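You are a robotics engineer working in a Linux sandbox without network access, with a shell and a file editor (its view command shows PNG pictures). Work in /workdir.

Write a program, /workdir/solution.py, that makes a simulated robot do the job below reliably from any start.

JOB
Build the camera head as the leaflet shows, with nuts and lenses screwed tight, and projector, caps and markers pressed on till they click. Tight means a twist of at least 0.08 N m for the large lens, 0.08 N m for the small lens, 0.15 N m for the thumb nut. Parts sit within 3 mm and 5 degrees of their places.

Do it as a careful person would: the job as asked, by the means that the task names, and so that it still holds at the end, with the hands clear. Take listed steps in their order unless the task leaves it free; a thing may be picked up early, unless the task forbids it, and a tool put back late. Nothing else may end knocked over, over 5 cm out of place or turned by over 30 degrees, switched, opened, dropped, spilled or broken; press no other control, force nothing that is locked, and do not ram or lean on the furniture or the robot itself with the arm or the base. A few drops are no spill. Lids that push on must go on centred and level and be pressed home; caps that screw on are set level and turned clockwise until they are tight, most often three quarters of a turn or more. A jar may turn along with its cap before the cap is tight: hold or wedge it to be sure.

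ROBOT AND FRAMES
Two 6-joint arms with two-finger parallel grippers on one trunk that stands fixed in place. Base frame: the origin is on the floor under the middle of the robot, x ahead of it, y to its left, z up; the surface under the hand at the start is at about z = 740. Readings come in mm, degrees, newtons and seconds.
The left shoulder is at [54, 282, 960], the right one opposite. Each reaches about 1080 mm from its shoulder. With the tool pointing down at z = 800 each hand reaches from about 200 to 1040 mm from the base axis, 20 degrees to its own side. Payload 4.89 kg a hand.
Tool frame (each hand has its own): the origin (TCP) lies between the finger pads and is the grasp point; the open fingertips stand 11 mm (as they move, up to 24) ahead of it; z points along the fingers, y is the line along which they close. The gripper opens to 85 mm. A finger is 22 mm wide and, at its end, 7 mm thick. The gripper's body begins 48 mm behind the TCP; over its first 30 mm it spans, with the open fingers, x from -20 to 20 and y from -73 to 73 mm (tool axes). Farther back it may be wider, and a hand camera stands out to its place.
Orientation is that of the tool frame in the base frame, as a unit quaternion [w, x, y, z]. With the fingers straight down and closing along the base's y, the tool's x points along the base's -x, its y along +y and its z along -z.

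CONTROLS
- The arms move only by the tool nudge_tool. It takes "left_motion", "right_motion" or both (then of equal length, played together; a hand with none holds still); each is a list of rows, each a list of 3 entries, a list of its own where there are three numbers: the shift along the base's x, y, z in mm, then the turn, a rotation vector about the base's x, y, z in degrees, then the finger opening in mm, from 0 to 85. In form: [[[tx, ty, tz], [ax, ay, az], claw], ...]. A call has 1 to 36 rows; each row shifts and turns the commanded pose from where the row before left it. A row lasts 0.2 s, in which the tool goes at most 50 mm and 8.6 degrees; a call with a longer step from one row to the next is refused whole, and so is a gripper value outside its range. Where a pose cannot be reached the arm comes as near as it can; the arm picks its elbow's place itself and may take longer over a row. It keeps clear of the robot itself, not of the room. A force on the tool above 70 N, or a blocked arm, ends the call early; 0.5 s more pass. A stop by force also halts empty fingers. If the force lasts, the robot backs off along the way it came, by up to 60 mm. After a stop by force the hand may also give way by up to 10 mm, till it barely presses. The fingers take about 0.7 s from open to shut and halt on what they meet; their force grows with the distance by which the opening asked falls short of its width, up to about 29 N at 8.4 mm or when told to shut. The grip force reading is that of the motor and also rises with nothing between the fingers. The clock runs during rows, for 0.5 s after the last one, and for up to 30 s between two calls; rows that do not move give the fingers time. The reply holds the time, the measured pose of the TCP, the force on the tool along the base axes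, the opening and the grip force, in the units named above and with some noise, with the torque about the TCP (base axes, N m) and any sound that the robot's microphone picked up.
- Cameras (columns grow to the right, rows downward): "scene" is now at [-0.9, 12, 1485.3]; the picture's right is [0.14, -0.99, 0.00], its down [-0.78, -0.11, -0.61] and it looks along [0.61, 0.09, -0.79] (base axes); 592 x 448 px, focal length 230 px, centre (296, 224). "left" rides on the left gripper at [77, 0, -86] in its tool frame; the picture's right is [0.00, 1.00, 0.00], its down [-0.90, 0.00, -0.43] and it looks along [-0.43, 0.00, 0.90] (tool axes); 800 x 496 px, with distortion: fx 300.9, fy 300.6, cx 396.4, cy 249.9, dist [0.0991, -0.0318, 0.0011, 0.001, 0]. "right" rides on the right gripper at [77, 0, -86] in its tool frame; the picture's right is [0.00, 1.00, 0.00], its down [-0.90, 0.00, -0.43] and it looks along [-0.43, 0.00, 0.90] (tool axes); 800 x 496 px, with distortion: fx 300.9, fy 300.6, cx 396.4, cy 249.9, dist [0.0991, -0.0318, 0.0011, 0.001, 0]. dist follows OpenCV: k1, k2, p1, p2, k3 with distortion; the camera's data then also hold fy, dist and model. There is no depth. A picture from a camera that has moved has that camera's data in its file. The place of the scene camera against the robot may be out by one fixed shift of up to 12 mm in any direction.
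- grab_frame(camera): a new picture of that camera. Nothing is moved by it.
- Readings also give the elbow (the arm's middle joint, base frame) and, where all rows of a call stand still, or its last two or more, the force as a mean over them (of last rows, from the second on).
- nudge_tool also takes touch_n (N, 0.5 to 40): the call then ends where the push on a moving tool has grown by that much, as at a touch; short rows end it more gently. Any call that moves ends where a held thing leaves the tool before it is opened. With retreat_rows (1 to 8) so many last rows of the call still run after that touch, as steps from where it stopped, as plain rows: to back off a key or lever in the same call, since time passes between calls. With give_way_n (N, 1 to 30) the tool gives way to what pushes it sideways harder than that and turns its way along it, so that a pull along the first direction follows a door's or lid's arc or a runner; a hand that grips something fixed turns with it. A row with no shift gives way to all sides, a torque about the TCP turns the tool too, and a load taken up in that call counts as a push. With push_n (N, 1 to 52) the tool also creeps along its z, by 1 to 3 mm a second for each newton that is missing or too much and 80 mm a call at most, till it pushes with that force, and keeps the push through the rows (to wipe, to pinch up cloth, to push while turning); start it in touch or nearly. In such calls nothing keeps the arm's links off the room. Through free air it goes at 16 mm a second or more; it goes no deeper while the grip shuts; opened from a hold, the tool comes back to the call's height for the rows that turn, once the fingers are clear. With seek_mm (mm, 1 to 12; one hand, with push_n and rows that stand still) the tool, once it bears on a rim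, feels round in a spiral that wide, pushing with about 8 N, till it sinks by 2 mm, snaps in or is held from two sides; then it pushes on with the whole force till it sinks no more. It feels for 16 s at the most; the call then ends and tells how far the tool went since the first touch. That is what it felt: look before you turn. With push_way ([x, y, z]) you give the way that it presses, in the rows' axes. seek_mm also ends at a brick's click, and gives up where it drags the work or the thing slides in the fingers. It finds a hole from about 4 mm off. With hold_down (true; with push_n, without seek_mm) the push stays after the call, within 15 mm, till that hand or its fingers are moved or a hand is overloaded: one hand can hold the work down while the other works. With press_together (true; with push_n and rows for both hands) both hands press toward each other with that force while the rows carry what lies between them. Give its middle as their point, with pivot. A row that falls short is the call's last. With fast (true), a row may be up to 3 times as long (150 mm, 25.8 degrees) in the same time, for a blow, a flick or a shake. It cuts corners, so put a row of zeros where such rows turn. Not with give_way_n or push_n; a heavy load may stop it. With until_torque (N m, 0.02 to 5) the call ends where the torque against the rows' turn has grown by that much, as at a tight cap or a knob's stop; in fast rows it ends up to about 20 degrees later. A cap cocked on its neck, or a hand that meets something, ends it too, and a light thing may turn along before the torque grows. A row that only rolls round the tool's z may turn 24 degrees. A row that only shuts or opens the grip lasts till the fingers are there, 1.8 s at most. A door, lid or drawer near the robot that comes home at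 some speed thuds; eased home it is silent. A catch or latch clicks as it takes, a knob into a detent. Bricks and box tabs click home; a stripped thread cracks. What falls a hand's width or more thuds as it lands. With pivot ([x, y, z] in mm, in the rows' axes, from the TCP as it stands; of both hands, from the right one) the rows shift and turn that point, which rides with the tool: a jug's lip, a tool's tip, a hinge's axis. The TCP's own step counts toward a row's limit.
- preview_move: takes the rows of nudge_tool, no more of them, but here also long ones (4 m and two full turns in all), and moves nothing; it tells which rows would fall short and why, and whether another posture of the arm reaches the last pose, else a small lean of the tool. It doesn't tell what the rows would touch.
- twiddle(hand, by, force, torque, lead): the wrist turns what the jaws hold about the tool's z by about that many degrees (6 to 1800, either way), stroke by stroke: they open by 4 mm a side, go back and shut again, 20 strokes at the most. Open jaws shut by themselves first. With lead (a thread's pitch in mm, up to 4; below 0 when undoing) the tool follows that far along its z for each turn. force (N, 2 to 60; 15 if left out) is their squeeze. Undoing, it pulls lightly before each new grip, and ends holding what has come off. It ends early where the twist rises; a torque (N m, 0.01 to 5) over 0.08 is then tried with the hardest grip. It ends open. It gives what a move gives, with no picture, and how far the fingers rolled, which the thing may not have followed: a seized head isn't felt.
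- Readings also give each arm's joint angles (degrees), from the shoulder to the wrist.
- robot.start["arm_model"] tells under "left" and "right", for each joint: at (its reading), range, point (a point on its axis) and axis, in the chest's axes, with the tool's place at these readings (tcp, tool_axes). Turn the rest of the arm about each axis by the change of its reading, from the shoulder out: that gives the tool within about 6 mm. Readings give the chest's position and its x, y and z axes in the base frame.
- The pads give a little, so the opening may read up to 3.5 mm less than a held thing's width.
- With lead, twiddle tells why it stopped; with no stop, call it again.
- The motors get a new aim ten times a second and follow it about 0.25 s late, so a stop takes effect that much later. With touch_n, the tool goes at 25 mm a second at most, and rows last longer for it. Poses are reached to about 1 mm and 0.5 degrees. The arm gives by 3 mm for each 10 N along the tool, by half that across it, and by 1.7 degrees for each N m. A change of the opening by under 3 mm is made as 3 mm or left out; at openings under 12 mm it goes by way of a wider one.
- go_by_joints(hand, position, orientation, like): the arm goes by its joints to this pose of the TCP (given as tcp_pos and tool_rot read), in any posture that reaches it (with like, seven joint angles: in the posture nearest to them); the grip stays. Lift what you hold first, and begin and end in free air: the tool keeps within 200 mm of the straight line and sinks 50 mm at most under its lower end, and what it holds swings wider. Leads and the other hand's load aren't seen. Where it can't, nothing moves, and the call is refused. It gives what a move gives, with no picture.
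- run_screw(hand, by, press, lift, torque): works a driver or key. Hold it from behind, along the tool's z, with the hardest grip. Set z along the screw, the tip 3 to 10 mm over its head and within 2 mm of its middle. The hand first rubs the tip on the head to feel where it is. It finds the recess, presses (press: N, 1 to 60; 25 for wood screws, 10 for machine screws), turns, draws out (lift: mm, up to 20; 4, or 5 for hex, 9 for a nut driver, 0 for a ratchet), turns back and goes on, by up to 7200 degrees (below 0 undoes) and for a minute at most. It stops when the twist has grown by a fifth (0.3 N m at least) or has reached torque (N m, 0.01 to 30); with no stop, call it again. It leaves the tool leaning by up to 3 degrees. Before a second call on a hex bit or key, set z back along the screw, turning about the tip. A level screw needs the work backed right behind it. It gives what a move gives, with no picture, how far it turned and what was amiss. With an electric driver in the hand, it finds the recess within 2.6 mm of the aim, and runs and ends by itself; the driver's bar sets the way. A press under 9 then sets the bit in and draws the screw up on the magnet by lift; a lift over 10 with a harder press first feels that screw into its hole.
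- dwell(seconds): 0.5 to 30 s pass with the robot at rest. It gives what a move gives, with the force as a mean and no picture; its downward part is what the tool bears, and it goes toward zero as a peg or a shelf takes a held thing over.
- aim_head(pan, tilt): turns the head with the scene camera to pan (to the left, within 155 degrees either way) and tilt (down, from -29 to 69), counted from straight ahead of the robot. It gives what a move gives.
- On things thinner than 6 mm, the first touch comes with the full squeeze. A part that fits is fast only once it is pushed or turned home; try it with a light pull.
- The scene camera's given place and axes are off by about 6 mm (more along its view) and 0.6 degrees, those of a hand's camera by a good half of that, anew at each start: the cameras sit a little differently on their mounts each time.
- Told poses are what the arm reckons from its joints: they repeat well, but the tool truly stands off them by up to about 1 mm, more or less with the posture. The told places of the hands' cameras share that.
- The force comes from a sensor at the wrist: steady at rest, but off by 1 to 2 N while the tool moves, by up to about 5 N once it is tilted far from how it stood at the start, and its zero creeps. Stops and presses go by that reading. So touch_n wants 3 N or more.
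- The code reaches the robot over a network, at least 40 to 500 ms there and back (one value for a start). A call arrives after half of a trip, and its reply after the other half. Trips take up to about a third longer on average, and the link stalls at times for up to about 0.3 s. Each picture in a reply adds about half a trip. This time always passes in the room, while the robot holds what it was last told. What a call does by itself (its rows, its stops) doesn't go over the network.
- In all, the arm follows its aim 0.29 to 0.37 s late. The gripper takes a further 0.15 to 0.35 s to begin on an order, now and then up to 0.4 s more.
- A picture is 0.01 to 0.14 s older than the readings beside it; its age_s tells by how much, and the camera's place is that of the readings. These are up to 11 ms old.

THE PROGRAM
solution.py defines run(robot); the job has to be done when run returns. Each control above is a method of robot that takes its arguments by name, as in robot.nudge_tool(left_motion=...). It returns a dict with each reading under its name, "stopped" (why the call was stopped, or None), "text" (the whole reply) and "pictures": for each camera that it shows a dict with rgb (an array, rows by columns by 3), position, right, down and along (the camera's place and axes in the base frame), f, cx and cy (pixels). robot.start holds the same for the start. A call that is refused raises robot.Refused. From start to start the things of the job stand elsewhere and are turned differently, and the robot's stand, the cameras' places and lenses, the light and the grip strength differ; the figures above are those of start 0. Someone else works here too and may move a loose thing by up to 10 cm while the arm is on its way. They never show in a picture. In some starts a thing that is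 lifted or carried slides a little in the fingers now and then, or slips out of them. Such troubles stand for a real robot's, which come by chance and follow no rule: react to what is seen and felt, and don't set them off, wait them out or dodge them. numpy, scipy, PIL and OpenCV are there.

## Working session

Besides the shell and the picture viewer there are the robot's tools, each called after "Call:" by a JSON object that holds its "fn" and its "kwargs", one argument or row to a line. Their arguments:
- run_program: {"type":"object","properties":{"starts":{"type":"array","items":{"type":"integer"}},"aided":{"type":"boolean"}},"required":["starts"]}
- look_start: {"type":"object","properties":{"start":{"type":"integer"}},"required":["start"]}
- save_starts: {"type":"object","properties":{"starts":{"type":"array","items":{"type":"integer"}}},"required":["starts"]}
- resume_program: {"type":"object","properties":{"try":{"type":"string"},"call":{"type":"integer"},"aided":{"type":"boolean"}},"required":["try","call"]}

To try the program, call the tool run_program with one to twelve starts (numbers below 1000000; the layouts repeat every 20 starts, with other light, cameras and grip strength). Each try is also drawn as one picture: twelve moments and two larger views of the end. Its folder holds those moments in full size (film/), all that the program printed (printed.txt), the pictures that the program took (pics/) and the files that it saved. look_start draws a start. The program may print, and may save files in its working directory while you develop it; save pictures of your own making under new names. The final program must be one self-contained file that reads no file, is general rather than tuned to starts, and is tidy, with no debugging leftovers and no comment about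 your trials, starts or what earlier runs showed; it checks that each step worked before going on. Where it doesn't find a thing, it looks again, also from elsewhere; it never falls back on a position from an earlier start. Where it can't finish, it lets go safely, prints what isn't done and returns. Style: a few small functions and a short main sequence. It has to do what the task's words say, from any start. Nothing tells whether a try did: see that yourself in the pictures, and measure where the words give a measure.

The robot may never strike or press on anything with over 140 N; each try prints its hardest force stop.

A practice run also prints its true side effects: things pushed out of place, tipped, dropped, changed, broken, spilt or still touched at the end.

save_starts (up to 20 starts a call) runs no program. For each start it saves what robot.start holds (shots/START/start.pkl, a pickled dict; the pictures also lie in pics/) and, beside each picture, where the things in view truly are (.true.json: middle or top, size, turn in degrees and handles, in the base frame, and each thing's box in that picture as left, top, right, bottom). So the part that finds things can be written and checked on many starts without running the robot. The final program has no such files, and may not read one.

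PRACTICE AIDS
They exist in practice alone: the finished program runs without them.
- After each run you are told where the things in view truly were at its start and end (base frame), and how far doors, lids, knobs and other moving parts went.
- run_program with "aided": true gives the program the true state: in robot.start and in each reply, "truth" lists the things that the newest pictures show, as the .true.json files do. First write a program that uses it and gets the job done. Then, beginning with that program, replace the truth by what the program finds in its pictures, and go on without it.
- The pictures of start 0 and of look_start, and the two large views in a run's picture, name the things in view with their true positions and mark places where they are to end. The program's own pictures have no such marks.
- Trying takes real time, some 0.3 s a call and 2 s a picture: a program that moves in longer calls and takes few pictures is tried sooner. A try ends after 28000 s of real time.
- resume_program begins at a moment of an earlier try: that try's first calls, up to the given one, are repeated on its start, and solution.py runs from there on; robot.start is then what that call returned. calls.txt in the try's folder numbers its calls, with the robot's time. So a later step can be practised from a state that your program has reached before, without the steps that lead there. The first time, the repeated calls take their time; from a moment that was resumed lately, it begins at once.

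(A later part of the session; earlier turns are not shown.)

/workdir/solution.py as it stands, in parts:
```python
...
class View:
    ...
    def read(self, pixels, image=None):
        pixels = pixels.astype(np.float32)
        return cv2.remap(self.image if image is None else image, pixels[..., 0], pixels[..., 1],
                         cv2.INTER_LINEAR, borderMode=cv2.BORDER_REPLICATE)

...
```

```bash
cd /workdir && cat src/f_bench.py src/g_plan.py
```

```text
# ---------------------------------------------------------------- moving and looking

STATIONS = {'right': [(480, -280, 0), (620, -280, 0), (760, -280, 0), (880, -280, 0), (960, -250, 25)],
            'left': [(480, 380, 0), (620, 380, 0), (760, 380, 0), (890, 380, 0), (970, 280, 25),
                     (820, 80, 0), (700, 60, 0), (590, 60, 0), (480, 60, 0)]}


class Bench:
    """What is known of the things on the table, and the hands' ways among them."""

    def __init__(self, robot):
        self.robot, self.hands = robot, [Hand(robot, side) for side in STATIONS]
        self.frame = self.leaflet = self.area = self.handled = None
        self.boards, self.loose, self.mounted = [], [], []
        self.doubted, self.tried = [], []

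    @property
    def things(self):
        return [thing for thing in [self.frame, self.leaflet] + self.boards + self.loose + self.mounted if thing]

    @property
    def supports(self):
        return self.boards + [self.frame] + self.mounted

    def missing(self):
        """The kinds of the parts that are not yet mounted, one entry for each part."""
        return [kind for kind in KINDS for _ in kind.seats[sum(part.kind is kind for part in self.mounted):]]

    def set_frame(self, pose):
        pose = levelled(pose, FRAME_TOP)
        for part in self.mounted:
            part.pose = pose * self.frame.pose.inverse() * part.pose
        self.frame = Thing(FRAME, pose)

    def room(self, points, radii=0, skip=None):
        """For each set of balls, its least distance from the table, the wall and the things."""
        gaps = np.minimum(points[..., 2] - TABLE, points[..., 1] - WALL)
        for thing in self.things:
            near = np.linalg.norm(points - thing.middle, axis=-1) < thing.shape.extent + radii + 40
            if thing is not skip and near.any():
                gaps[near] = np.minimum(gaps[near], thing.distance(points[near]))
        return (gaps - radii).min(axis=-1)

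    def skyline(self):
        """The height above which nothing is in the way even if it has been moved, the leaflet apart once it is found."""
        return max([799] + [part.pose.pos[2] + part.shape.height + 4 for part in self.mounted]) if self.leaflet else 1015

    def flies(self, hand, tool):
        """Whether the hand and its load are over the skyline here and clear of everything."""
        balls = hand.balls(tool, hand.opening if hand.part else hand.asked)
        if hand.part:
            balls = np.vstack([balls, np.insert((tool * hand.grip)(hand.part.shape.skin), 3, 0, 1)])
        return (balls[:, 2] - balls[:, 3]).min() > self.skyline() and self.room(balls[:, :3], balls[:, 3], hand.part) > 11

    def route(self, hand, start, goal):
        """The corners of the lowest clear way from start to goal, if there is one."""
        for height in np.arange(min(start.pos[2], goal.pos[2]), 1150, 12):
            over = [pose.shifted(max(0, height - pose.pos[2]) * Z) for pose in (start, goal)]
            if all(self.flies(hand, pose) for pose in over) and all(
                    self.flies(hand, pose) and hand.stretch(pose) < 815 for pose in hand.way(*over, 25)):
                return [pose for pose, low in zip(over, (start, goal)) if height > low.pos[2]] + [goal]

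    def travel(self, hand, goal):
        """Takes the hand over everything in its way to the goal, once the other hand has made room."""
        for other in self.hands:
            if other is not hand and goal is not hand.home and np.linalg.norm(other.pose.pos - other.home.pos) > 20:
                self.travel(other, other.home)
        corners = self.route(hand, hand.pose, goal)
        if not corners:
            via = downward([600, 300 * hand.sign, 1060])
            legs = self.route(hand, hand.pose, via), self.route(hand, via, goal)
            if not all(legs):
                raise Trouble('there is no clear way for the arm')
            corners = legs[0] + legs[1]
        low = not self.flies(hand, goal)
        hand.move(*corners[:-1] if low else corners)
        if low and not hand.stopped:
            hand.move(goal, stride=5, touch_n=8)
        hand.check_hold()
        if hand.stopped:
            raise Trouble('the arm was stopped on its way')

    def look(self, hand):
        return View(self.robot.grab_frame(camera=hand.side)['pictures'][hand.side], hand, self.leaflet)

    def look_at(self, hand, point, side, tilt=12):
        """A close picture of the point, taken from about the direction `side`."""
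        options = grid_of(range(-165, 181, 15), [0, 12, 25, 40], [190, 205, 235, 290])
        for off, lean, distance in options[np.argsort(np.abs(options - [0, tilt, 190]) @ [1 / 15, 1 / 10, 1 / 35])]:
            tool = downward(point, side + off + 180, lean) * Pose(-EYE - distance * SIGHT)
            sight = np.linspace(point, tool(EYE), 12)[3:]
            if hand.reaches(tool) and self.flies(hand, tool) and self.room(sight) > 4:
                self.travel(hand, tool)
                return self.look(hand)
        raise Trouble('there is no place to look from')

    def look_round(self, hand, point):
        side = heading(hand.shoulder - point)
        return [self.look_at(hand, point, side + off, tilt) for off, tilt in ((-90, 0), (0, 25), (0, 0), (90, 0))]

    def find_fixtures(self, views):
        """Finds the large things: frame, boards, leaflet and, while it is loose, the clamp plate."""
        for view in views:
            view.leaflet = None
        guesses = [find_frame(views)] + ([self.frame.pose] if self.frame else [])
        self.set_frame(best_of(self.match_frame(pose, nearest_views(views, pose.pos, 5)) for pose in guesses).pose)
        self.boards, self.loose = find_boards(views, [self.frame]), []
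        if PLATE in self.missing():
            plate = find_plate(views)
            self.loose = [Thing(PLATE.shape, plate.pose, PLATE)] if plate.quality > 0.15 else []
        self.leaflet = Thing(LEAFLET, find_leaflet(views, [self.frame] + self.boards + self.loose))
        for view in views:
            view.leaflet = self.leaflet

    def match_frame(self, pose, views):
        """Fits the frame from this pose on, leaving out what the parts on it hide."""
        hiding = [Thing(part.shape, pose * self.frame.pose.inverse() * part.pose) for part in self.mounted]
        return fit(FRAME, levelled(pose, FRAME_TOP), views, LEVEL, (10, 7, 5, 3, 2, 1.5, 1.5), hiding)

    def measure_frame(self, expected, views):
        """Measures the frame's place, trying all round the expected pose if it is not right there."""
        match = self.match_frame(expected, views)
        if match.quality < 0.3:
            match = best_of(self.match_frame(expected * Pose([x, y, 0], turn(yaw * Z)), views)
                            for x, y, yaw in grid_of([-8, 0, 8], [-8, 0, 8], range(-12, 13, 6)))
        if match.quality < 0.22:
            raise Trouble('the frame is not where it was')
        self.set_frame(match.pose)

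    def calibrate(self, hand, views):
        """Takes close views of the frame and corrects the place of the hand's camera by them."""
        close = self.look_round(hand, self.frame.pose.pos)
        match = calibrate(hand, self.frame.pose, [view for view in views if view.hand is hand] + close)
        if match.quality < 0.15:
            raise Trouble('the frame was not found')
        self.set_frame(match.pose)
        hand.calibrated = True
        return close

    def match_seated(self, kind, seat, views):
        """The pose of a part of this kind that stands in its seat, home or not; None if the views show none."""
        home = self.frame.pose * Pose(seat)
        match = fit(kind.shape, home.shifted(kind.sunk / 2 * Z), views, (1, 1, 4, 3, 3, 1), CLOSE, [self.frame] + self.mounted)
        if match.quality > 0.24 and has_colours(kind, match.pose, views):
            return match.pose

    def nearest_hand(self, point):
        return min(self.hands, key=lambda hand: np.linalg.norm(hand.shoulder - point))

    def search_frame(self, kind, seat):
        """Looks from close by for a lost part: in its seat, on the frame and beside it."""
        halves = self.frame.pose([[-55, 0, 0], [55, 0, 0]])
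        views = [view for half in halves for view in self.look_round(self.nearest_hand(half), half)]
        pose = self.match_seated(kind, seat, nearest_views(views, self.frame.pose(seat), 4))
        if pose:
            return [Thing(kind.shape, pose, kind)]
        spots = self.frame.pose(grid_of(np.linspace(-136, 136, 9), np.linspace(-54, 54, 4), [0]))
        return find_parts([kind], spots, views, self.supports, self.things, self.doubted, 0.27)

    def survey(self, shift, lost=None):
        """Looks over the whole table and finds everything anew. `lost`: kind and seat of a part to seek on the frame."""
        places = [part.middle for part in self.loose if part.kind is not PLATE]
        views = []
        for hand in self.hands:
            hand.asked = 85
            for x, y, tilt in STATIONS[hand.side]:
                self.travel(hand, downward([x - abs(shift), y + shift, 1035], shift / 2, tilt))
                views.append(self.look(hand))
            hand.white = np.median([np.median(view.image[:280], (0, 1)) for view in views if view.hand is hand], 0)
        self.find_fixtures(views)
        close = [view for hand in self.hands[::-1] if not hand.calibrated for view in self.calibrate(hand, views)]
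        if close:
            self.find_fixtures(views)
        wanted = [kind for kind in self.missing() if kind is not PLATE]
        for part in self.search_frame(*lost) if lost and lost[0] in wanted else []:
            self.loose.append(part)
            wanted.remove(part.kind)
        spots = find_blobs(views, TABLE + 10, [self.frame, self.leaflet] + self.loose + self.mounted)
        spots += [place for place in places if place[2] < 775 and all(np.hypot(*(place - spot)[:2]) > 12 for spot in spots)]
        self.loose += find_parts(wanted, spots, views + close, self.boards, self.things, self.doubted)
        if self.area is None:
            standing = [thing.pose(thing.shape.skin) for thing in self.things]
            self.area = Delaunay(np.vstack([skin[skin[:, 2] < FRAME_TOP, :2] for skin in standing]))

    def inspect(self, hand, part):
        """Measures a loose part from close by."""
        kind, home = part.kind, heading(hand.shoulder - part.middle)
        first = home + (wrap(heading(part.pose.axis) - home, 180) if 45 < part.tilt < 135 else 45)
        sides = np.array([first, first - np.copysign(90, first - home)]) + (0, 45, -45)[doubts_about(part, self.doubted) % 3]
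        hand.asked = 85
        views = [self.look_at(hand, part.middle, side) for side in
                 sorted(sides, key=lambda side: angle_between(toward(side), hand.pose.rot[:, 0]))]
        match = match_plate(part.pose, views, self.supports) if kind is PLATE else match_part(kind, part.middle, views, self.supports)
        for start in [part.pose] + ([match.pose] if match else []):
            free = fit(kind.shape, start, views, (3, 3, 3, 8, 8, 8), others=[self.frame] + self.mounted)
            if has_colours(kind, free.pose, views) and free.evidence > (1.2 * match.evidence if match else 0):
                match = free
        if not match or match.quality < 0.25:
            self.doubted.append(part)
            raise Trouble(f'the {kind.name} is not where it was')
        part.pose = window_up(match.pose, views) if kind is PROJECTOR else match.pose


# ---------------------------------------------------------------- choosing grasps and places

TILTS = [0, -20, 20, -33, 33, -45, 45, -57, 57]
Grasp = namedtuple('Grasp', 'cost hand grip opening width least rest')
Transfer = namedtuple('Transfer', 'cost grasp goal seated')


def cheapest(options, count):
    return sorted((option for option in options if np.isfinite(option.cost)), key=lambda option: option.cost)[:count]


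def crowding(bench, hand, tool, part, openings, lifts=(0,)):
    """How cramped the fingers are at this pose, open and shut, for each lift of the tool; infinite if they don't fit."""
    balls = np.vstack([hand.balls(tool, opening) for opening in openings])
    shifts = np.vstack([0 * X] + [margin * toward(np.arange(0, 360, 90) + heading(tool.rot[:, 1])).T for margin in (2.5, 6)])
    points = balls[:, :3] + (np.outer(lifts, Z)[:, None] + shifts)[:, :, None]
    fits = bench.room(points, balls[:, 3], part) > 1.2
    return np.where(fits[:, 0], 3 * ~fits[:, :5].all(axis=1) + ~fits.all(axis=1), np.inf)


def grasp_at(bench, hand, part, held, rot, depth, *facts):
    """The grasp with the tool turned so and its fingertips up to `depth` beyond the point held, if it fits and is new.

    `facts`: the part's width there, the least opening that still holds it, and its orientation when it is put down.
    """
    width, grasps, lifts = facts[0], [], np.arange(0, 14, 1.0)
    tool = Pose(held - (fingertip(width) - depth) * rot[:, 2], rot)
    lifts = lifts[(lifts * abs(rot[2, 0]) < 9.5) & (depth + lifts * rot[2, 2] > 1.5)]
    tried = any(other is hand and np.hypot(*(pose.pos - tool.pos)[:2]) < 15 and np.linalg.norm(rotvec_of(pose.rot @ rot.T)) < 25
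                for other, pose in bench.tried)
    if rot[2, 2] < -0.48 and not tried and hand.reaches(tool) and hand.reaches(tool.shifted(70 * Z)):
        for opening, penalty in ((width + 16, 0), (width + 7, 1.5)):
            costs = crowding(bench, hand, tool, part, (width, opening), lifts) + lifts / 6 + penalty
            grip = tool.shifted(lifts[costs.argmin()] * Z).inverse() * part.pose
            grasps.append(Grasp(costs.min() + hand.strain(tool), hand, grip, opening, *facts))
            if costs.min() < 3:
                break
    return cheapest(grasps, 1)


def true_grasps(bench, hand, part, pitches):
    """The best grasps square to the part for each pitch: the angle between the fingers and its axis, 0 from its top."""
    kind = part.kind
    spins = np.arange(0, 360, kind.period or 15) + (0 if kind.period else heading(part.pose.rot[2]))
    for pitch in pitches:
        grasps, depth = [], 11 if pitch else kind.waist - kind.tips
        lean = 0 if pitch in TILTS else -np.sign(pitch) * kind.lying
        for spin in spins:
            rot = part.pose.rot @ turn(spin * Z) @ turn(pitch * Y) @ DOWN
            if abs(rot[2, 1]) < (0.35 if kind.period else 0.15):
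                grasps += grasp_at(bench, hand, part, part.pose(kind.waist * Z), rot, depth,
                                   kind.width, kind.width - 4, turn(lean * Y) @ turn(-spin * Z))
        yield from cheapest(grasps, 2)


def rough_grasps(bench, hand, part):
    """A few grasps from any side, good enough to move the part as it lies."""
    box = grid_of(*[np.arange(low, high + 1, 1.5) for low, high in zip(part.shape.skin.min(axis=0), part.shape.skin.max(axis=0))])
    bulk, options = part.pose(box[part.shape.distance(box) < 0.5]), []
    for yaw, tilt, aside in grid_of(range(0, 360, 15), [0, -30, -45, -57, 30, 45, 57], [0, -7, 7]):
        rot = downward(0 * Z, yaw + heading(part.pose.rot[:, 0] + part.pose.axis), tilt).rot
        ahead = np.cross(rot[:, 1], Z)
        held = part.pose(part.kind.waist * Z) + aside * ahead
        across = ((bulk - held) @ rot[:, 1])[np.abs((bulk - held) @ ahead) < 20]
        held, width = held + (across.max() + across.min()) / 2 * rot[:, 1], np.ptp(across)
        if width < 60:
            options.append((hand.strain(Pose(held, rot)) + abs(aside) / 4 + width / 8, held, rot, width))
    grasps = (grasp for _, held, rot, width in sorted(options, key=lambda option: option[0])
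              for grasp in grasp_at(bench, hand, part, held, rot, 9, width, 4, part.pose.rot))
    return islice(grasps, 4)


def rim_grasps(bench, hand, part):
    """Grasps of the clamp plate by one rim: with a finger in a lens hole or, where it leans steeply, by its faces."""
    for x, y, yaw in grid_of([-1, 1], [-1, 1], [0, 180]) if part.kind is PLATE else []:
        for held, roll, depth, width in (([54 * x, 16.6 * y, 5], 0, 5, 15), ([27 * x, 17 * y, 4], -90 * y, 8, 8)):
            rot = part.pose.rot @ turn(roll * X) @ turn(yaw * Z) @ DOWN
            yield from grasp_at(bench, hand, part, part.pose(held), rot, depth, width, 2, part.pose.rot)


def can_be_raised(bench, part):
    """Whether the part is upright, or there is a good grasp by which to turn it a quarter further that way."""
    pitches = (-45, 45) if part.tilt < 135 else (-135, 135)
    return part.tilt < 45 or any(grasp.cost < 5 for hand in bench.hands for grasp in true_grasps(bench, hand, part, pitches))


def best_goal(bench, part, grasp, goals, seated=False):
    """Of pairs of cost and pose for the part, the one that suits the arm best, with its whole cost.

    Off its seat, a part may be let go a little high if the fingers would touch the table first.
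    """
    hand, options, best = grasp.hand, [], (np.inf, None)
    lifts = np.arange(0, 1 if seated else 13, 2)
    for cost, goal in goals:
        tool = goal * grasp.grip.inverse()
        if tool.axis[2] < -0.48 and hand.reaches(tool) and hand.reaches(tool.shifted((40 if seated else 70) * Z)):
            options.append((cost + hand.strain(tool), goal, tool))
    for cost, goal, tool in sorted(options, key=lambda option: option[0]):
        if cost < best[0]:
            costs = cost + crowding(bench, hand, tool, part, (grasp.width, grasp.width + 11), lifts) + lifts
            if costs.min() < best[0] and can_be_raised(bench, Thing(part.shape, goal, part.kind)):
                best = costs.min(), goal.shifted(lifts[costs.argmin()] * Z)
    return best


def seat_goals(bench, kind, seat, grasp):
    """The part's poses on its seat; those are better from which the hand's camera sees much of the frame."""
    for yaw in range(0, 360, kind.period or 15):
        pose = Pose(seat, turn(yaw * Z))
        eye = (pose * grasp.grip.inverse())(EYE)
        yield max(0, abs(eye[0]) - 60) / 40, bench.frame.pose * pose


def free_spots(bench, part, hands):
    """Level places with room round them that one of the hands reaches from above, the nearest to the part first."""
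    spots = grid_of(np.arange(400, 950, 25), np.arange(-450, 500, 25), [0.0])
    ring = np.vstack([0 * X, 30 * toward(np.arange(0, 360, 30)).T])
    levels = level_under(spots[:, None] + ring, bench.boards)
    spots[:, 2] = levels[:, 0]
    free = (np.ptp(levels, axis=1) == 0) & (bench.area.find_simplex((spots[:, None] + ring)[..., :2]) >= 0).all(axis=1)
    for thing in bench.things:
        if thing is not part and thing not in bench.boards:
            free &= thing.distance(spots + 20 * Z) > 45
    spots = [spot for spot in spots[free] if any(
        hand.reaches(downward(spot + 100 * Z)) and hand.stretch(downward(spot + 100 * Z)) < 770 for hand in hands)]
    return sorted(spots, key=lambda spot: np.linalg.norm(spot - part.middle))


def rest_goals(bench, part, grasp, spots):
    """The part's poses on some of the spots that the hand reaches. Lying, it has its top toward the arm."""
    hand = grasp.hand
    spots = [spot for spot in spots if hand.stretch(downward(spot + 60 * Z)) < 830]
    for spot in spots[:3] + spots[3:200:len(spots) // 12 + 1]:
        for yaw in range(0, 360, 20):
            goal = part.shape.resting(turn(yaw * Z) @ grasp.rest, spot)
            if abs(goal.axis[2]) < 0.7 and angle_between(goal.axis, (hand.shoulder - spot) * [1, 1, 0]) > 70:
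                continue
            if part.kind is not PLATE or lies_free(bench, part, goal):
                yield np.linalg.norm(spot - part.middle) / 300, goal


def lies_free(bench, part, goal):
    core, skin = (goal(scale * part.shape.skin) for scale in (0.5, 1.05))
    return (np.ptp(level_under(core, bench.boards)) == 0 and (bench.area.find_simplex(core[:, :2]) >= 0).all()
            and bench.room(skin + 4 * Z, 0, part) > 1.5)


def fitters(bench, kind, seat):
    """The hands that reach the seat from above."""
    tool = downward(bench.frame.pose(seat) + (kind.tips + 24 + 40) * Z)
    return [hand for hand in bench.hands if hand.reaches(tool) and hand.stretch(tool) < 803]


def plan(bench, part, seat, preferred=None):
    """The part's next transfer: onto its seat, or else to a free spot, upright, lying or as it is."""
    def best(hands, grasps_of, *pitches, seated=False):
        transfers = []
        for grasp in (grasp for hand in hands for grasp in grasps_of(bench, hand, part, *pitches)):
            goals = seat_goals(bench, part.kind, seat, grasp) if seated else rest_goals(bench, part, grasp, spots)
            cost, goal = best_goal(bench, part, grasp, goals, seated)
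            transfers.append(Transfer(cost + grasp.cost - 2 * (grasp.hand is preferred), grasp, goal, seated))
        return cheapest(transfers, 1)

    hands = fitters(bench, part.kind, seat)
    spots = free_spots(bench, part, hands)
    transfers = ((best(bench.hands, true_grasps, TILTS, seated=True) if part.kind is PLATE
                  else best(hands, true_grasps, [0], seated=True))
                 or best(bench.hands, true_grasps, TILTS)
                 or best(bench.hands, true_grasps, [sign * pitch for sign in (-1, 1) for pitch in (60, 90, 120, 135, 147)])
                 or best(bench.hands, rough_grasps)
                 or best(bench.hands, rim_grasps))
    if not transfers:
        bench.doubted.append(part)
        raise Trouble(f'the {part.kind.name} is out of reach')
    return transfers[0]


def frame_move(bench):
    """Where the frame has to be drawn so that every seat is within reach; None if it can stay."""
    def worst(pose):
        return max(min(hand.stretch(downward(pose(seat) + (kind.tips + 64) * Z)) for hand in bench.hands)
                   for kind in KINDS for seat in kind.seats)

    def cost(pose):
        hits = bench.room(pose(top_lines(FRAME)[:, :3]) - 15 * Z, 0, bench.frame) < 3
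        return (np.linalg.norm(pose.pos - now.pos) + 1.5 * angle_between(pose.rot[:, 0], now.rot[:, 0])
                + 40 * hits + 10 * max(0, worst(pose) - 780))

    now = bench.frame.pose
    if worst(now) > 795:
        return min((now.turned(turn(spin * Z), now.pos).shifted(length * toward(way))
                    for length, way, spin in grid_of([10, 20, 30, 40], range(120, 241, 20), range(-20, 21, 10))), key=cost)
```

```bash
cd /workdir && cat src/h_job.py; cat dev/log.py
```

```text
# ---------------------------------------------------------------- taking and placing

def take(bench, part, grasp):
    """Closes the hand on the part, after a last look at it from just above."""
    hand, kind = grasp.hand, part.kind
    tool, hand.asked = part.pose * grasp.grip.inverse(), grasp.opening
    bench.tried.append((hand, tool))
    bench.travel(hand, tool.shifted(35 * Z))
    match = fit(kind.shape, part.pose, [bench.look(hand)], (3, 3, 0.3, 0.3, 0.3, 3), CLOSE)
    if match.quality < 0.12 or np.linalg.norm(match.pose.pos - part.pose.pos) > 4:
        raise Trouble(f'the {kind.name} has moved')
    hand.move(tool, stride=5, touch_n=6)
    if hand.pose.pos[2] > tool.pos[2] + 2.5:
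        raise Trouble(f'the fingers met something beside the {kind.name}')
    hand.set_opening(0)
    if not grasp.least < hand.opening < grasp.width + 2:
        hand.set_opening(grasp.opening)
        bench.doubted.append(part)
        raise Trouble(f'the fingers did not close on the {kind.name}')
    hand.part, hand.grasp, hand.width, hand.origin = part, grasp, grasp.width, part.pose
    hand.grip = grasp.grip.shifted(hand.pose.inverse()(tool.pos) * [1, 0, 1])
    hand.move(hand.pose.shifted(15 * Z), stride=8)
    hand.check_hold()


def check_grip(hand, view):
    """Measures in the picture how the part sits in the fingers."""
    shape, axes = hand.part.shape, view.tool.rot
    felt = view.tool * hand.grip
    match = fit(shape, felt, [view], (2, 1, 0.3, 0.3, 1, 0.3), CLOSE, axes=axes)
    bar = 1.25 * match.quality + 0.06
    for drop, spin in grid_of([0, 5, 10], [-14, 0, 14]):
        slid = felt.turned(turn(spin * axes[:, 1]), felt(hand.part.kind.waist * Z)).shifted(-drop * Z)
        other = fit(shape, slid, [view], (4, 1, 4, 0.5, 10, 0.5), CLOSE, axes=axes)
        merit = other.quality * (1 - angle_between(other.pose.axis, felt.axis) / 80)
        if merit > bar:
            match, bar = other, merit
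    if match.quality > 0.15:
        hand.grip = view.tool.inverse() * match.pose
        hand.part.pose = hand.pose * hand.grip
    view.held = [Thing(shape, view.tool * hand.grip)]


def lower(hand, goal, near):
    """Lowers the held part toward the goal until it bears; tells how far over the goal it then is."""
    tool = goal * hand.grip.inverse()
    hand.move(tool.shifted((near + 4) * Z), stride=4, touch_n=5)
    if not hand.stopped:
        hand.move(tool.shifted(-12 * Z), stride=0.7, touch_n=3.5)
    hand.check_hold()
    return hand.part.pose.pos[2] - goal.pos[2]


def release(hand):
    hand.part = None
    hand.set_opening(hand.width + 11)


def withdraw(hand):
    hand.move(hand.pose.shifted(50 * Z), stride=12)


def set_down(bench, hand, goal):
    """Stands or lays the held part at the goal and lets go of it."""
    bench.travel(hand, (goal * hand.grip.inverse()).shifted(20 * Z))
    if hand.grasp.least > hand.width - 5:
        check_grip(hand, bench.look(hand))
        hand.move((goal * hand.grip.inverse()).shifted(20 * Z), touch_n=6)
    if lower(hand, goal, 0) > 4:
        raise Trouble(f'something is in the way of the {hand.part.kind.name}')
    release(hand)
    withdraw(hand)


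def hover(bench, hand, seat, stations):
    """Carries the held part to places over its seat, and measures from each the grip and the frame's place."""
    views = []
    for aside, height in stations:
        tool = bench.frame.pose * seat.shifted([0, aside, height]) * hand.grip.inverse()
        if aside and not hand.reaches(tool):
            continue
        bench.travel(hand, tool)
        views.append(bench.look(hand))
        check_grip(hand, views[-1])
        bench.measure_frame(bench.frame.pose, views)


def sink(hand, goal):
    """Lowers the held part onto its seat, feeling for the way in if it bears too high; tells whether it got there."""
    part, kind = hand.part, hand.part.kind
    height = lower(hand, goal, kind.rim)
    if kind.sunk + 1.5 < height < kind.rim + 4:
        hand.rest(push_n=10, seek_mm=4, push_way=[0, 0, -1])
        hand.check_hold()
        height = part.pose.pos[2] - goal.pos[2]
    return -3.5 < height < kind.sunk + 3


def insert(bench, hand, goal):
    """Brings the held part onto its seat, as far as it goes without force, in up to five tries."""
    kind, seat, axis = hand.part.kind, bench.frame.pose.inverse() * goal, (goal * hand.grip.inverse()).axis
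    low, high = kind.rim + 10, max(kind.rim + 35, bench.skyline() + 6 - goal.pos[2])
    stations = [(75, high), (-75, high), (0, low)] if kind is PLATE else [(0, high), (0, low)]
    hand.snapped = False
    for yaw in (0, 0.4, -0.4, 0.8, -0.8):
        hover(bench, hand, seat, stations)
        goal = bench.frame.pose * seat * Pose(rot=turn(yaw * Z))
        if angle_between((goal * hand.grip.inverse()).axis, axis) > 15:
            raise Trouble(f'the {kind.name} has tipped in the fingers')
        if sink(hand, goal) or hand.snapped:
            return
        hand.move(hand.pose.shifted((goal.pos[2] + high - hand.part.pose.pos[2]) * Z), stride=2)
        hand.check_hold()
    raise Trouble(f'the {kind.name} does not go into its place')


def press_home(hand):
    """Presses the held part, at last with the fingertips on its top; tells whether it clicked."""
    part = hand.part
    for force in (8, 13, 18):
        if not hand.snapped:
            hand.rest(6, push_n=force)
    release(hand)
    if not hand.snapped:
        top = Pose(part.pose(part.shape.height * Z) + fingertip(0) * Z, pointing(-Z, hand.pose.rot[:, 0]))
        hand.move(top.shifted(12 * Z), stride=10)
        hand.set_opening(0)
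        hand.move(top.shifted(-8 * Z), stride=1.5, touch_n=4)
        for force in (15, 25, 35):
            if not hand.snapped:
                hand.rest(6, push_n=force)
    return hand.snapped


def tighten(hand, torque):
    """Turns the part on with a firm grip while pressing the work onto the table; tells whether it got tight."""
    hand.asked = hand.width + 11
    hand.move(Pose(hand.pose.pos, hand.wrist(hand.pose.pos, -Z)[1]))
    hand.set_opening(0)
    hand.rest(3, push_n=10)
    hand.play([(0 * Z, -2 * Z)] * 25, push_n=10, until_torque=torque)
    tight = 'torque' in hand.stopped
    release(hand)
    return tight


def screw_home(hand):
    """Spins the held part down its thread and tightens it; tells whether it got tight at the thread's end."""
    part, kind, rolled = hand.part, hand.part.kind, 0
    thread = 360 * kind.sunk / PITCH
    release(hand)
    hand.move(Pose(part.pose.pos * [1, 1, 0] + hand.pose.pos * Z, pointing(-Z, hand.pose.rot[:, 0])))
    while rolled < thread + 700 and hand.opening > kind.width:
        reply = hand.robot.twiddle(hand=hand.side, by=720, force=15, torque=1.3 * kind.torque, lead=PITCH)
        hand.note(reply)
        rolled += max(float(reply['fingers rolled']), 100)
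        if hand.stopped and hand.opening > kind.width and tighten(hand, 1.4 * kind.torque):
            return rolled > 0.6 * thread
    hand.set_opening(kind.width + 11)
    return False


def fetch(bench, kind, seat):
    """Takes a loose part so that it can go onto its seat, by way of free spots where it must be turned or handed on."""
    parts = [part for part in bench.loose if part.kind is kind]
    if not parts:
        raise Trouble(f'no {kind.name} was found')
    part = bench.handled = min(parts, key=lambda part: np.linalg.norm(part.middle - bench.frame.pose(seat)))
    for _ in range(7):
        hand = bench.nearest_hand(part.middle)
        with suppress(Trouble):
            hand = plan(bench, part, seat).grasp.hand
        bench.inspect(hand, part)
        transfer = plan(bench, part, seat, hand)
        if transfer.grasp.hand is hand:
            take(bench, part, transfer.grasp)
        if hand.part and transfer.seated:
            return hand, transfer.goal
        if hand.part:
            set_down(bench, hand, transfer.goal)
    raise Trouble(f'the {kind.name} could not be taken upright')


def mount(bench, kind, seat):
    """Does one step of the leaflet; tells whether it was felt to be complete, and not just seen to be."""
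    hand, goal = fetch(bench, kind, seat)
    part, placing = hand.part, bench.frame.pose.inverse() * goal
    insert(bench, hand, goal)
    fastened = press_home(hand) if kind.clicks else screw_home(hand) if kind.torque else release(hand)
    withdraw(hand)
    part.pose = bench.frame.pose * placing
    if not fastened:
        hand.asked = 85
        pose = bench.match_seated(kind, seat, [bench.look_at(hand, part.middle, heading(hand.pose.rot[:, 0]) + off) for off in (0, 70)])
        if not pose or abs(pose.pos[2] - part.pose.pos[2]) > 2.5:
            raise Trouble(f'the {kind.name} is not in its place')
    bench.loose.remove(part)
    bench.mounted.append(part)
    return fastened or not (kind.clicks or kind.torque)


def draw_frame_near(bench):
    """Draws the frame into reach, if need be, by the wall between a pocket and its side."""
    goal = frame_move(bench)
    if not goal:
        return
    grips = [downward([x, y, 15], yaw) for x, y, yaw in grid_of([-54, 54], [-29.4, 29.4], [0, 180])]
    options = [(max(hand.strain(pose * grip) for pose in (bench.frame.pose, goal)), hand, grip)
               for hand in bench.hands for grip in grips
               if all(hand.reaches(pose * grip.shifted(50 * Z)) for pose in (bench.frame.pose, goal))
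               and crowding(bench, hand, bench.frame.pose * grip, bench.frame, (29, 40))[0] < np.inf]
    if not options:
        return
    _, hand, grip = min(options, key=lambda option: option[0])
    hand.asked, hand.width = 40, 29
    bench.travel(hand, bench.frame.pose * grip.shifted(70 * Z))
    bench.measure_frame(bench.frame.pose, [bench.look(hand)])
    hand.move(bench.frame.pose * grip, stride=5, touch_n=6)
    if hand.stopped:
        raise Trouble('the fingers did not get round the wall of the frame')
    hand.set_opening(0)
    try:
        for _ in range(3):  # the frame lags behind the fingers
            hand.move(goal * bench.frame.pose.inverse() * hand.pose, stride=3)
            bench.measure_frame(goal, [bench.look(hand)])
    finally:
        release(hand)
        withdraw(hand)


def put_away(bench, hand):
    """Sets the held part down on a free spot, or where it came from."""
    part, grasp = hand.part, hand.grasp._replace(grip=hand.grip)
    goals = [(1, hand.origin), *rest_goals(bench, part, grasp, free_spots(bench, part, [hand]))]
    set_down(bench, hand, best_goal(bench, part, grasp, goals)[1] or hand.origin)


def let_go(bench):
    """Frees the hands after a mishap. A held part is put away or, failing that, lowered until it bears."""
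    for hand in bench.hands:
        if hand.part:
            hand.move(hand.pose.shifted(25 * Z), stride=3, touch_n=6)
            with suppress(Trouble):
                hand.check_hold()
                put_away(bench, hand)
        if hand.part:
            hand.move(hand.pose.shifted((TABLE - hand.pose.pos[2]) * Z), stride=4, touch_n=4)
            release(hand)
        if hand.pose.pos[2] < 880:
            withdraw(hand)


def persist(bench, kind, seat):
    """Tries a step, each time after a new search of the table, until it is done; tells what is amiss, if anything."""
    bench.handled, bench.tried = None, []
    for count, shift in enumerate((0, 0, 30, -30, 60, -60, 15, -15)):
        try:
            if count or not bench.area:
                far = bench.handled and bench.frame.distance(bench.handled.middle * [1, 1, 0] + FRAME_TOP * Z) > 80
                bench.survey(shift, (kind, seat) if count > (2 if far else 0) else None)
                draw_frame_near(bench)
            return 'done' if mount(bench, kind, seat) else 'in place, but not known to be fast'
        except (Trouble, bench.robot.Refused) as trouble:
            print(f'{trouble}; looking again')
            let_go(bench)


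def run(robot):
    bench, steps = Bench(robot), [(kind, seat) for kind in KINDS for seat in kind.seats]
    for kind, seat in steps:
        outcome = persist(bench, kind, seat)
        if not outcome:
            break
        if outcome != 'done':
            print(f'{kind.name}: {outcome}')
    for hand in bench.hands:
        with suppress(Trouble):
            bench.travel(hand, hand.home)
    left = ', '.join(kind.name for kind in bench.missing())
    print(f'not done: {left}' if left else 'all parts are mounted')


# ---- dev logging
import sys, time, pickle, traceback
np.set_printoptions(suppress=True, linewidth=220, precision=1)
_print=print; LOG=open('log.txt','w')
def print(*a,**k):
    _print(*a,file=LOG,flush=True)
    if sys._getframe(1).f_code.co_name in ('run','persist'): _print(f'[{SPY.n}]',*a)
def pp(p): return f'{np.round(p.pos,1)} tilt {angle_between(p.axis,Z):.1f}'
class Spy:
    def __init__(s, r):
        s.r=r; s.start=dict(r.start); s.Refused=r.Refused; s.n=0; s.truth=[]; s.t=0; s.pics=0; s.loud=False
        if not {'left','right'}<=set(r.start.get('pictures') or {}): s.start['pictures']={h:r.grab_frame(camera=h)['pictures'][h] for h in ('left','right')}; s.n=2
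    def __getattr__(s, name):
        f=getattr(s.r,name)
        def g(**k):
            out=f(**k); s.n+=1; s.t=out.get('time_s') or s.t
            if out.get('truth'): s.truth=out['truth']
            if name=='grab_frame': s.pics+=1; return out
            side=k.get('hand') or ('left' if 'left_motion' in k else 'right')
            opts={a:b for a,b in k.items() if 'motion' not in a and a!='hand'}
            extra=[l.replace('; the commanded pose is now the measured one','').replace('it sank and bears again, or is held from two sides','sank')[:330] for l in out['text'].split('\n') if l.split(':')[0] not in KNOWN and 'joints allow' not in l]
            if extra or set(opts)-{'touch_n'}:
                print(f'      [{s.n}] {name[:5]} {opts} z {out[side+"_tcp_pos"][2]} F {out[side+"_ft_force"]} Tz {out[side+"_ft_torque"][2]} w {out[side+"_width"]}',' | '.join(extra).replace('; the commanded pose now lies on the row\'s line, as far along as the tool got','').replace('the force on the tool changed by as much as was asked','touch'))
            return out
        return g
KNOWN={'time_s','chest position','chest axes','head pan, tilt',''}|{h+'_'+k for h in ('left','right') for k in ('tcp_pos','tool_rot','ft_force','ft_torque','width','grip_force','joint angles','elbow','mean force')}
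def true_of(name,at):
    ts=[t for t in SPY.truth if name in t['name'] and (name+' cap') not in t['name']]
    if not ts: return ''
    t=min(ts,key=lambda t:np.linalg.norm(at-t['centre'])); return f"TRUE d{np.array(t['centre'])-at} tilt {t['tilt']}"
def wrapf(owner,name,after=None,before=None):
    f=getattr(owner,name) if owner else globals()[name]
    def g(*a,**k):
        if before: before(*a,**k)
        r=f(*a,**k)
        if after: after(r,*a,**k)
        return r
    setattr(owner,name,g) if owner else globals().__setitem__(name,g)
_fit=fit
def fit(shape,pose,views,*a,**k):
    m=_fit(shape,pose,views,*a,**k); who=sys._getframe(1).f_code.co_name
    if who in ('take','match_seated','match_frame','inspect') and sys._getframe(2).f_code.co_name!='<genexpr>':
        c=m.pose(shape.middle); name=next((k.name for k in KINDS if k.shape is shape),'frame')
        print(f'    {who} pic{SPY.pics} q{m.quality:.2f} e{m.evidence:.0f} d{c-pose(shape.middle)} a{np.linalg.norm(rotvec_of(m.pose.rot@pose.rot.T)):.1f}',true_of(name,c+(-11*Z if name=='frame' else 0)) if who!='inspect' else '')
    m0.append(m); del m0[:-12]
    return m
m0=[]
wrapf(None,'mount',before=lambda b,k,s:print(f'== {k.name} {s} call {SPY.n} t {SPY.t:.0f} cpu {time.process_time():.0f}',flush=True))
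wrapf(None,'match_part',after=lambda r,k,*a:print(f'    match q{r.quality:.2f} e{r.evidence:.0f}' if r else '    match none') if sys._getframe(2).f_code.co_name=='inspect' else None)
wrapf(Bench,'inspect',after=lambda r,b,h,p:print(f'  inspected {h.side} {p.middle} tilt {p.tilt:.0f}',true_of(p.kind.name,p.middle)))
wrapf(None,'take',before=lambda b,p,g,*a:print(f'  take call {SPY.n} pitch {angle_between(g.grip.axis,-Z):.0f} least {g.least:.0f} open {g.opening:.0f} cost {g.cost:.1f} grip {g.grip.pos}'))
def _cg0(h,v):
    h._g=h.grip; pickle.dump(dict(pic=SPY.pics,kind=h.part.kind.name,grip=(h.grip.pos,h.grip.rot),tool=(v.tool.pos,v.tool.rot),mount=(h.mount.pos,h.mount.rot),opening=h.opening,white=h.white,truth=SPY.truth),open(f'grip{SPY.pics:03}.pkl','wb'))
def _cg(r,h,v): print(f'    grip pic{SPY.pics} q{m0[-10].quality:.2f} best{max(m.quality for m in m0[-9:]):.2f} d{h.grip(h.part.shape.middle)-h._g(h.part.shape.middle)} a{np.linalg.norm(rotvec_of(h.grip.rot@h._g.rot.T)):.1f} w{h.opening}',true_of(h.part.kind.name,h.part.middle))
wrapf(None,'check_grip',after=_cg,before=_cg0)
wrapf(None,'lower',after=lambda r,h,g,n:print(f'    lowered to {r:.1f} off {(h.part.pose.pos-g.pos)[:2]} at {g.pos}'))
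def _sv(r,b,*a):
    print(f'  survey call {SPY.n} t {SPY.t:.0f} frame {pp(b.frame.pose)} missing',[k.name for k in set(b.missing()) if b.missing().count(k)>sum(p.kind is k for p in b.loose)])
    print('    ',' | '.join(f'{p.kind.name} {p.middle.round()} {p.tilt:.0f}' for p in b.loose))
wrapf(Bench,'survey',after=_sv)
wrapf(Bench,'search_frame',after=lambda r,b,k,s:print(f'  search_frame pic{SPY.pics}',[f'{b.frame.pose.inverse()(p.middle)} tilt {p.tilt:.0f} '+true_of(k.name,p.middle) for p in r],'| true:',[(b.frame.pose.inverse()(t['centre']).round(),t['tilt']) for t in SPY.truth if t['name']==k.name]))
wrapf(None,'calibrate',after=lambda r,h,*a:print(f'  calib {h.side} q{r.quality:.2f} {pp(r.pose)} mount {h.mount.pos} {rotvec_of(h.mount.rot)}'))
wrapf(Bench,'measure_frame',after=lambda r,b,e,v:print(f'    FRAME OFF {b.frame.pose.pos-e.pos} {heading(b.frame.pose.rot[:,0])-heading(e.rot[:,0]):.1f}',true_of('frame',b.frame.pose.pos-11*Z)) if np.linalg.norm(b.frame.pose.pos-e.pos)>4 else None)
_run=run
def run(robot):
    global SPY
    SPY=Spy(robot)
    try: _run(SPY)
    except Exception: print(traceback.format_exc()[-700:])
    print(f'END calls {SPY.n} pics {SPY.pics} t {SPY.t:.0f} cpu {time.process_time():.0f}')
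```

```bash
cd /workdir && cat src/*.py dev/log.py > solution.py && python3 -c "import ast;ast.parse(open('solution.py').read())" && cp solution.py keep/v026.py
```

```text
(no output)
```

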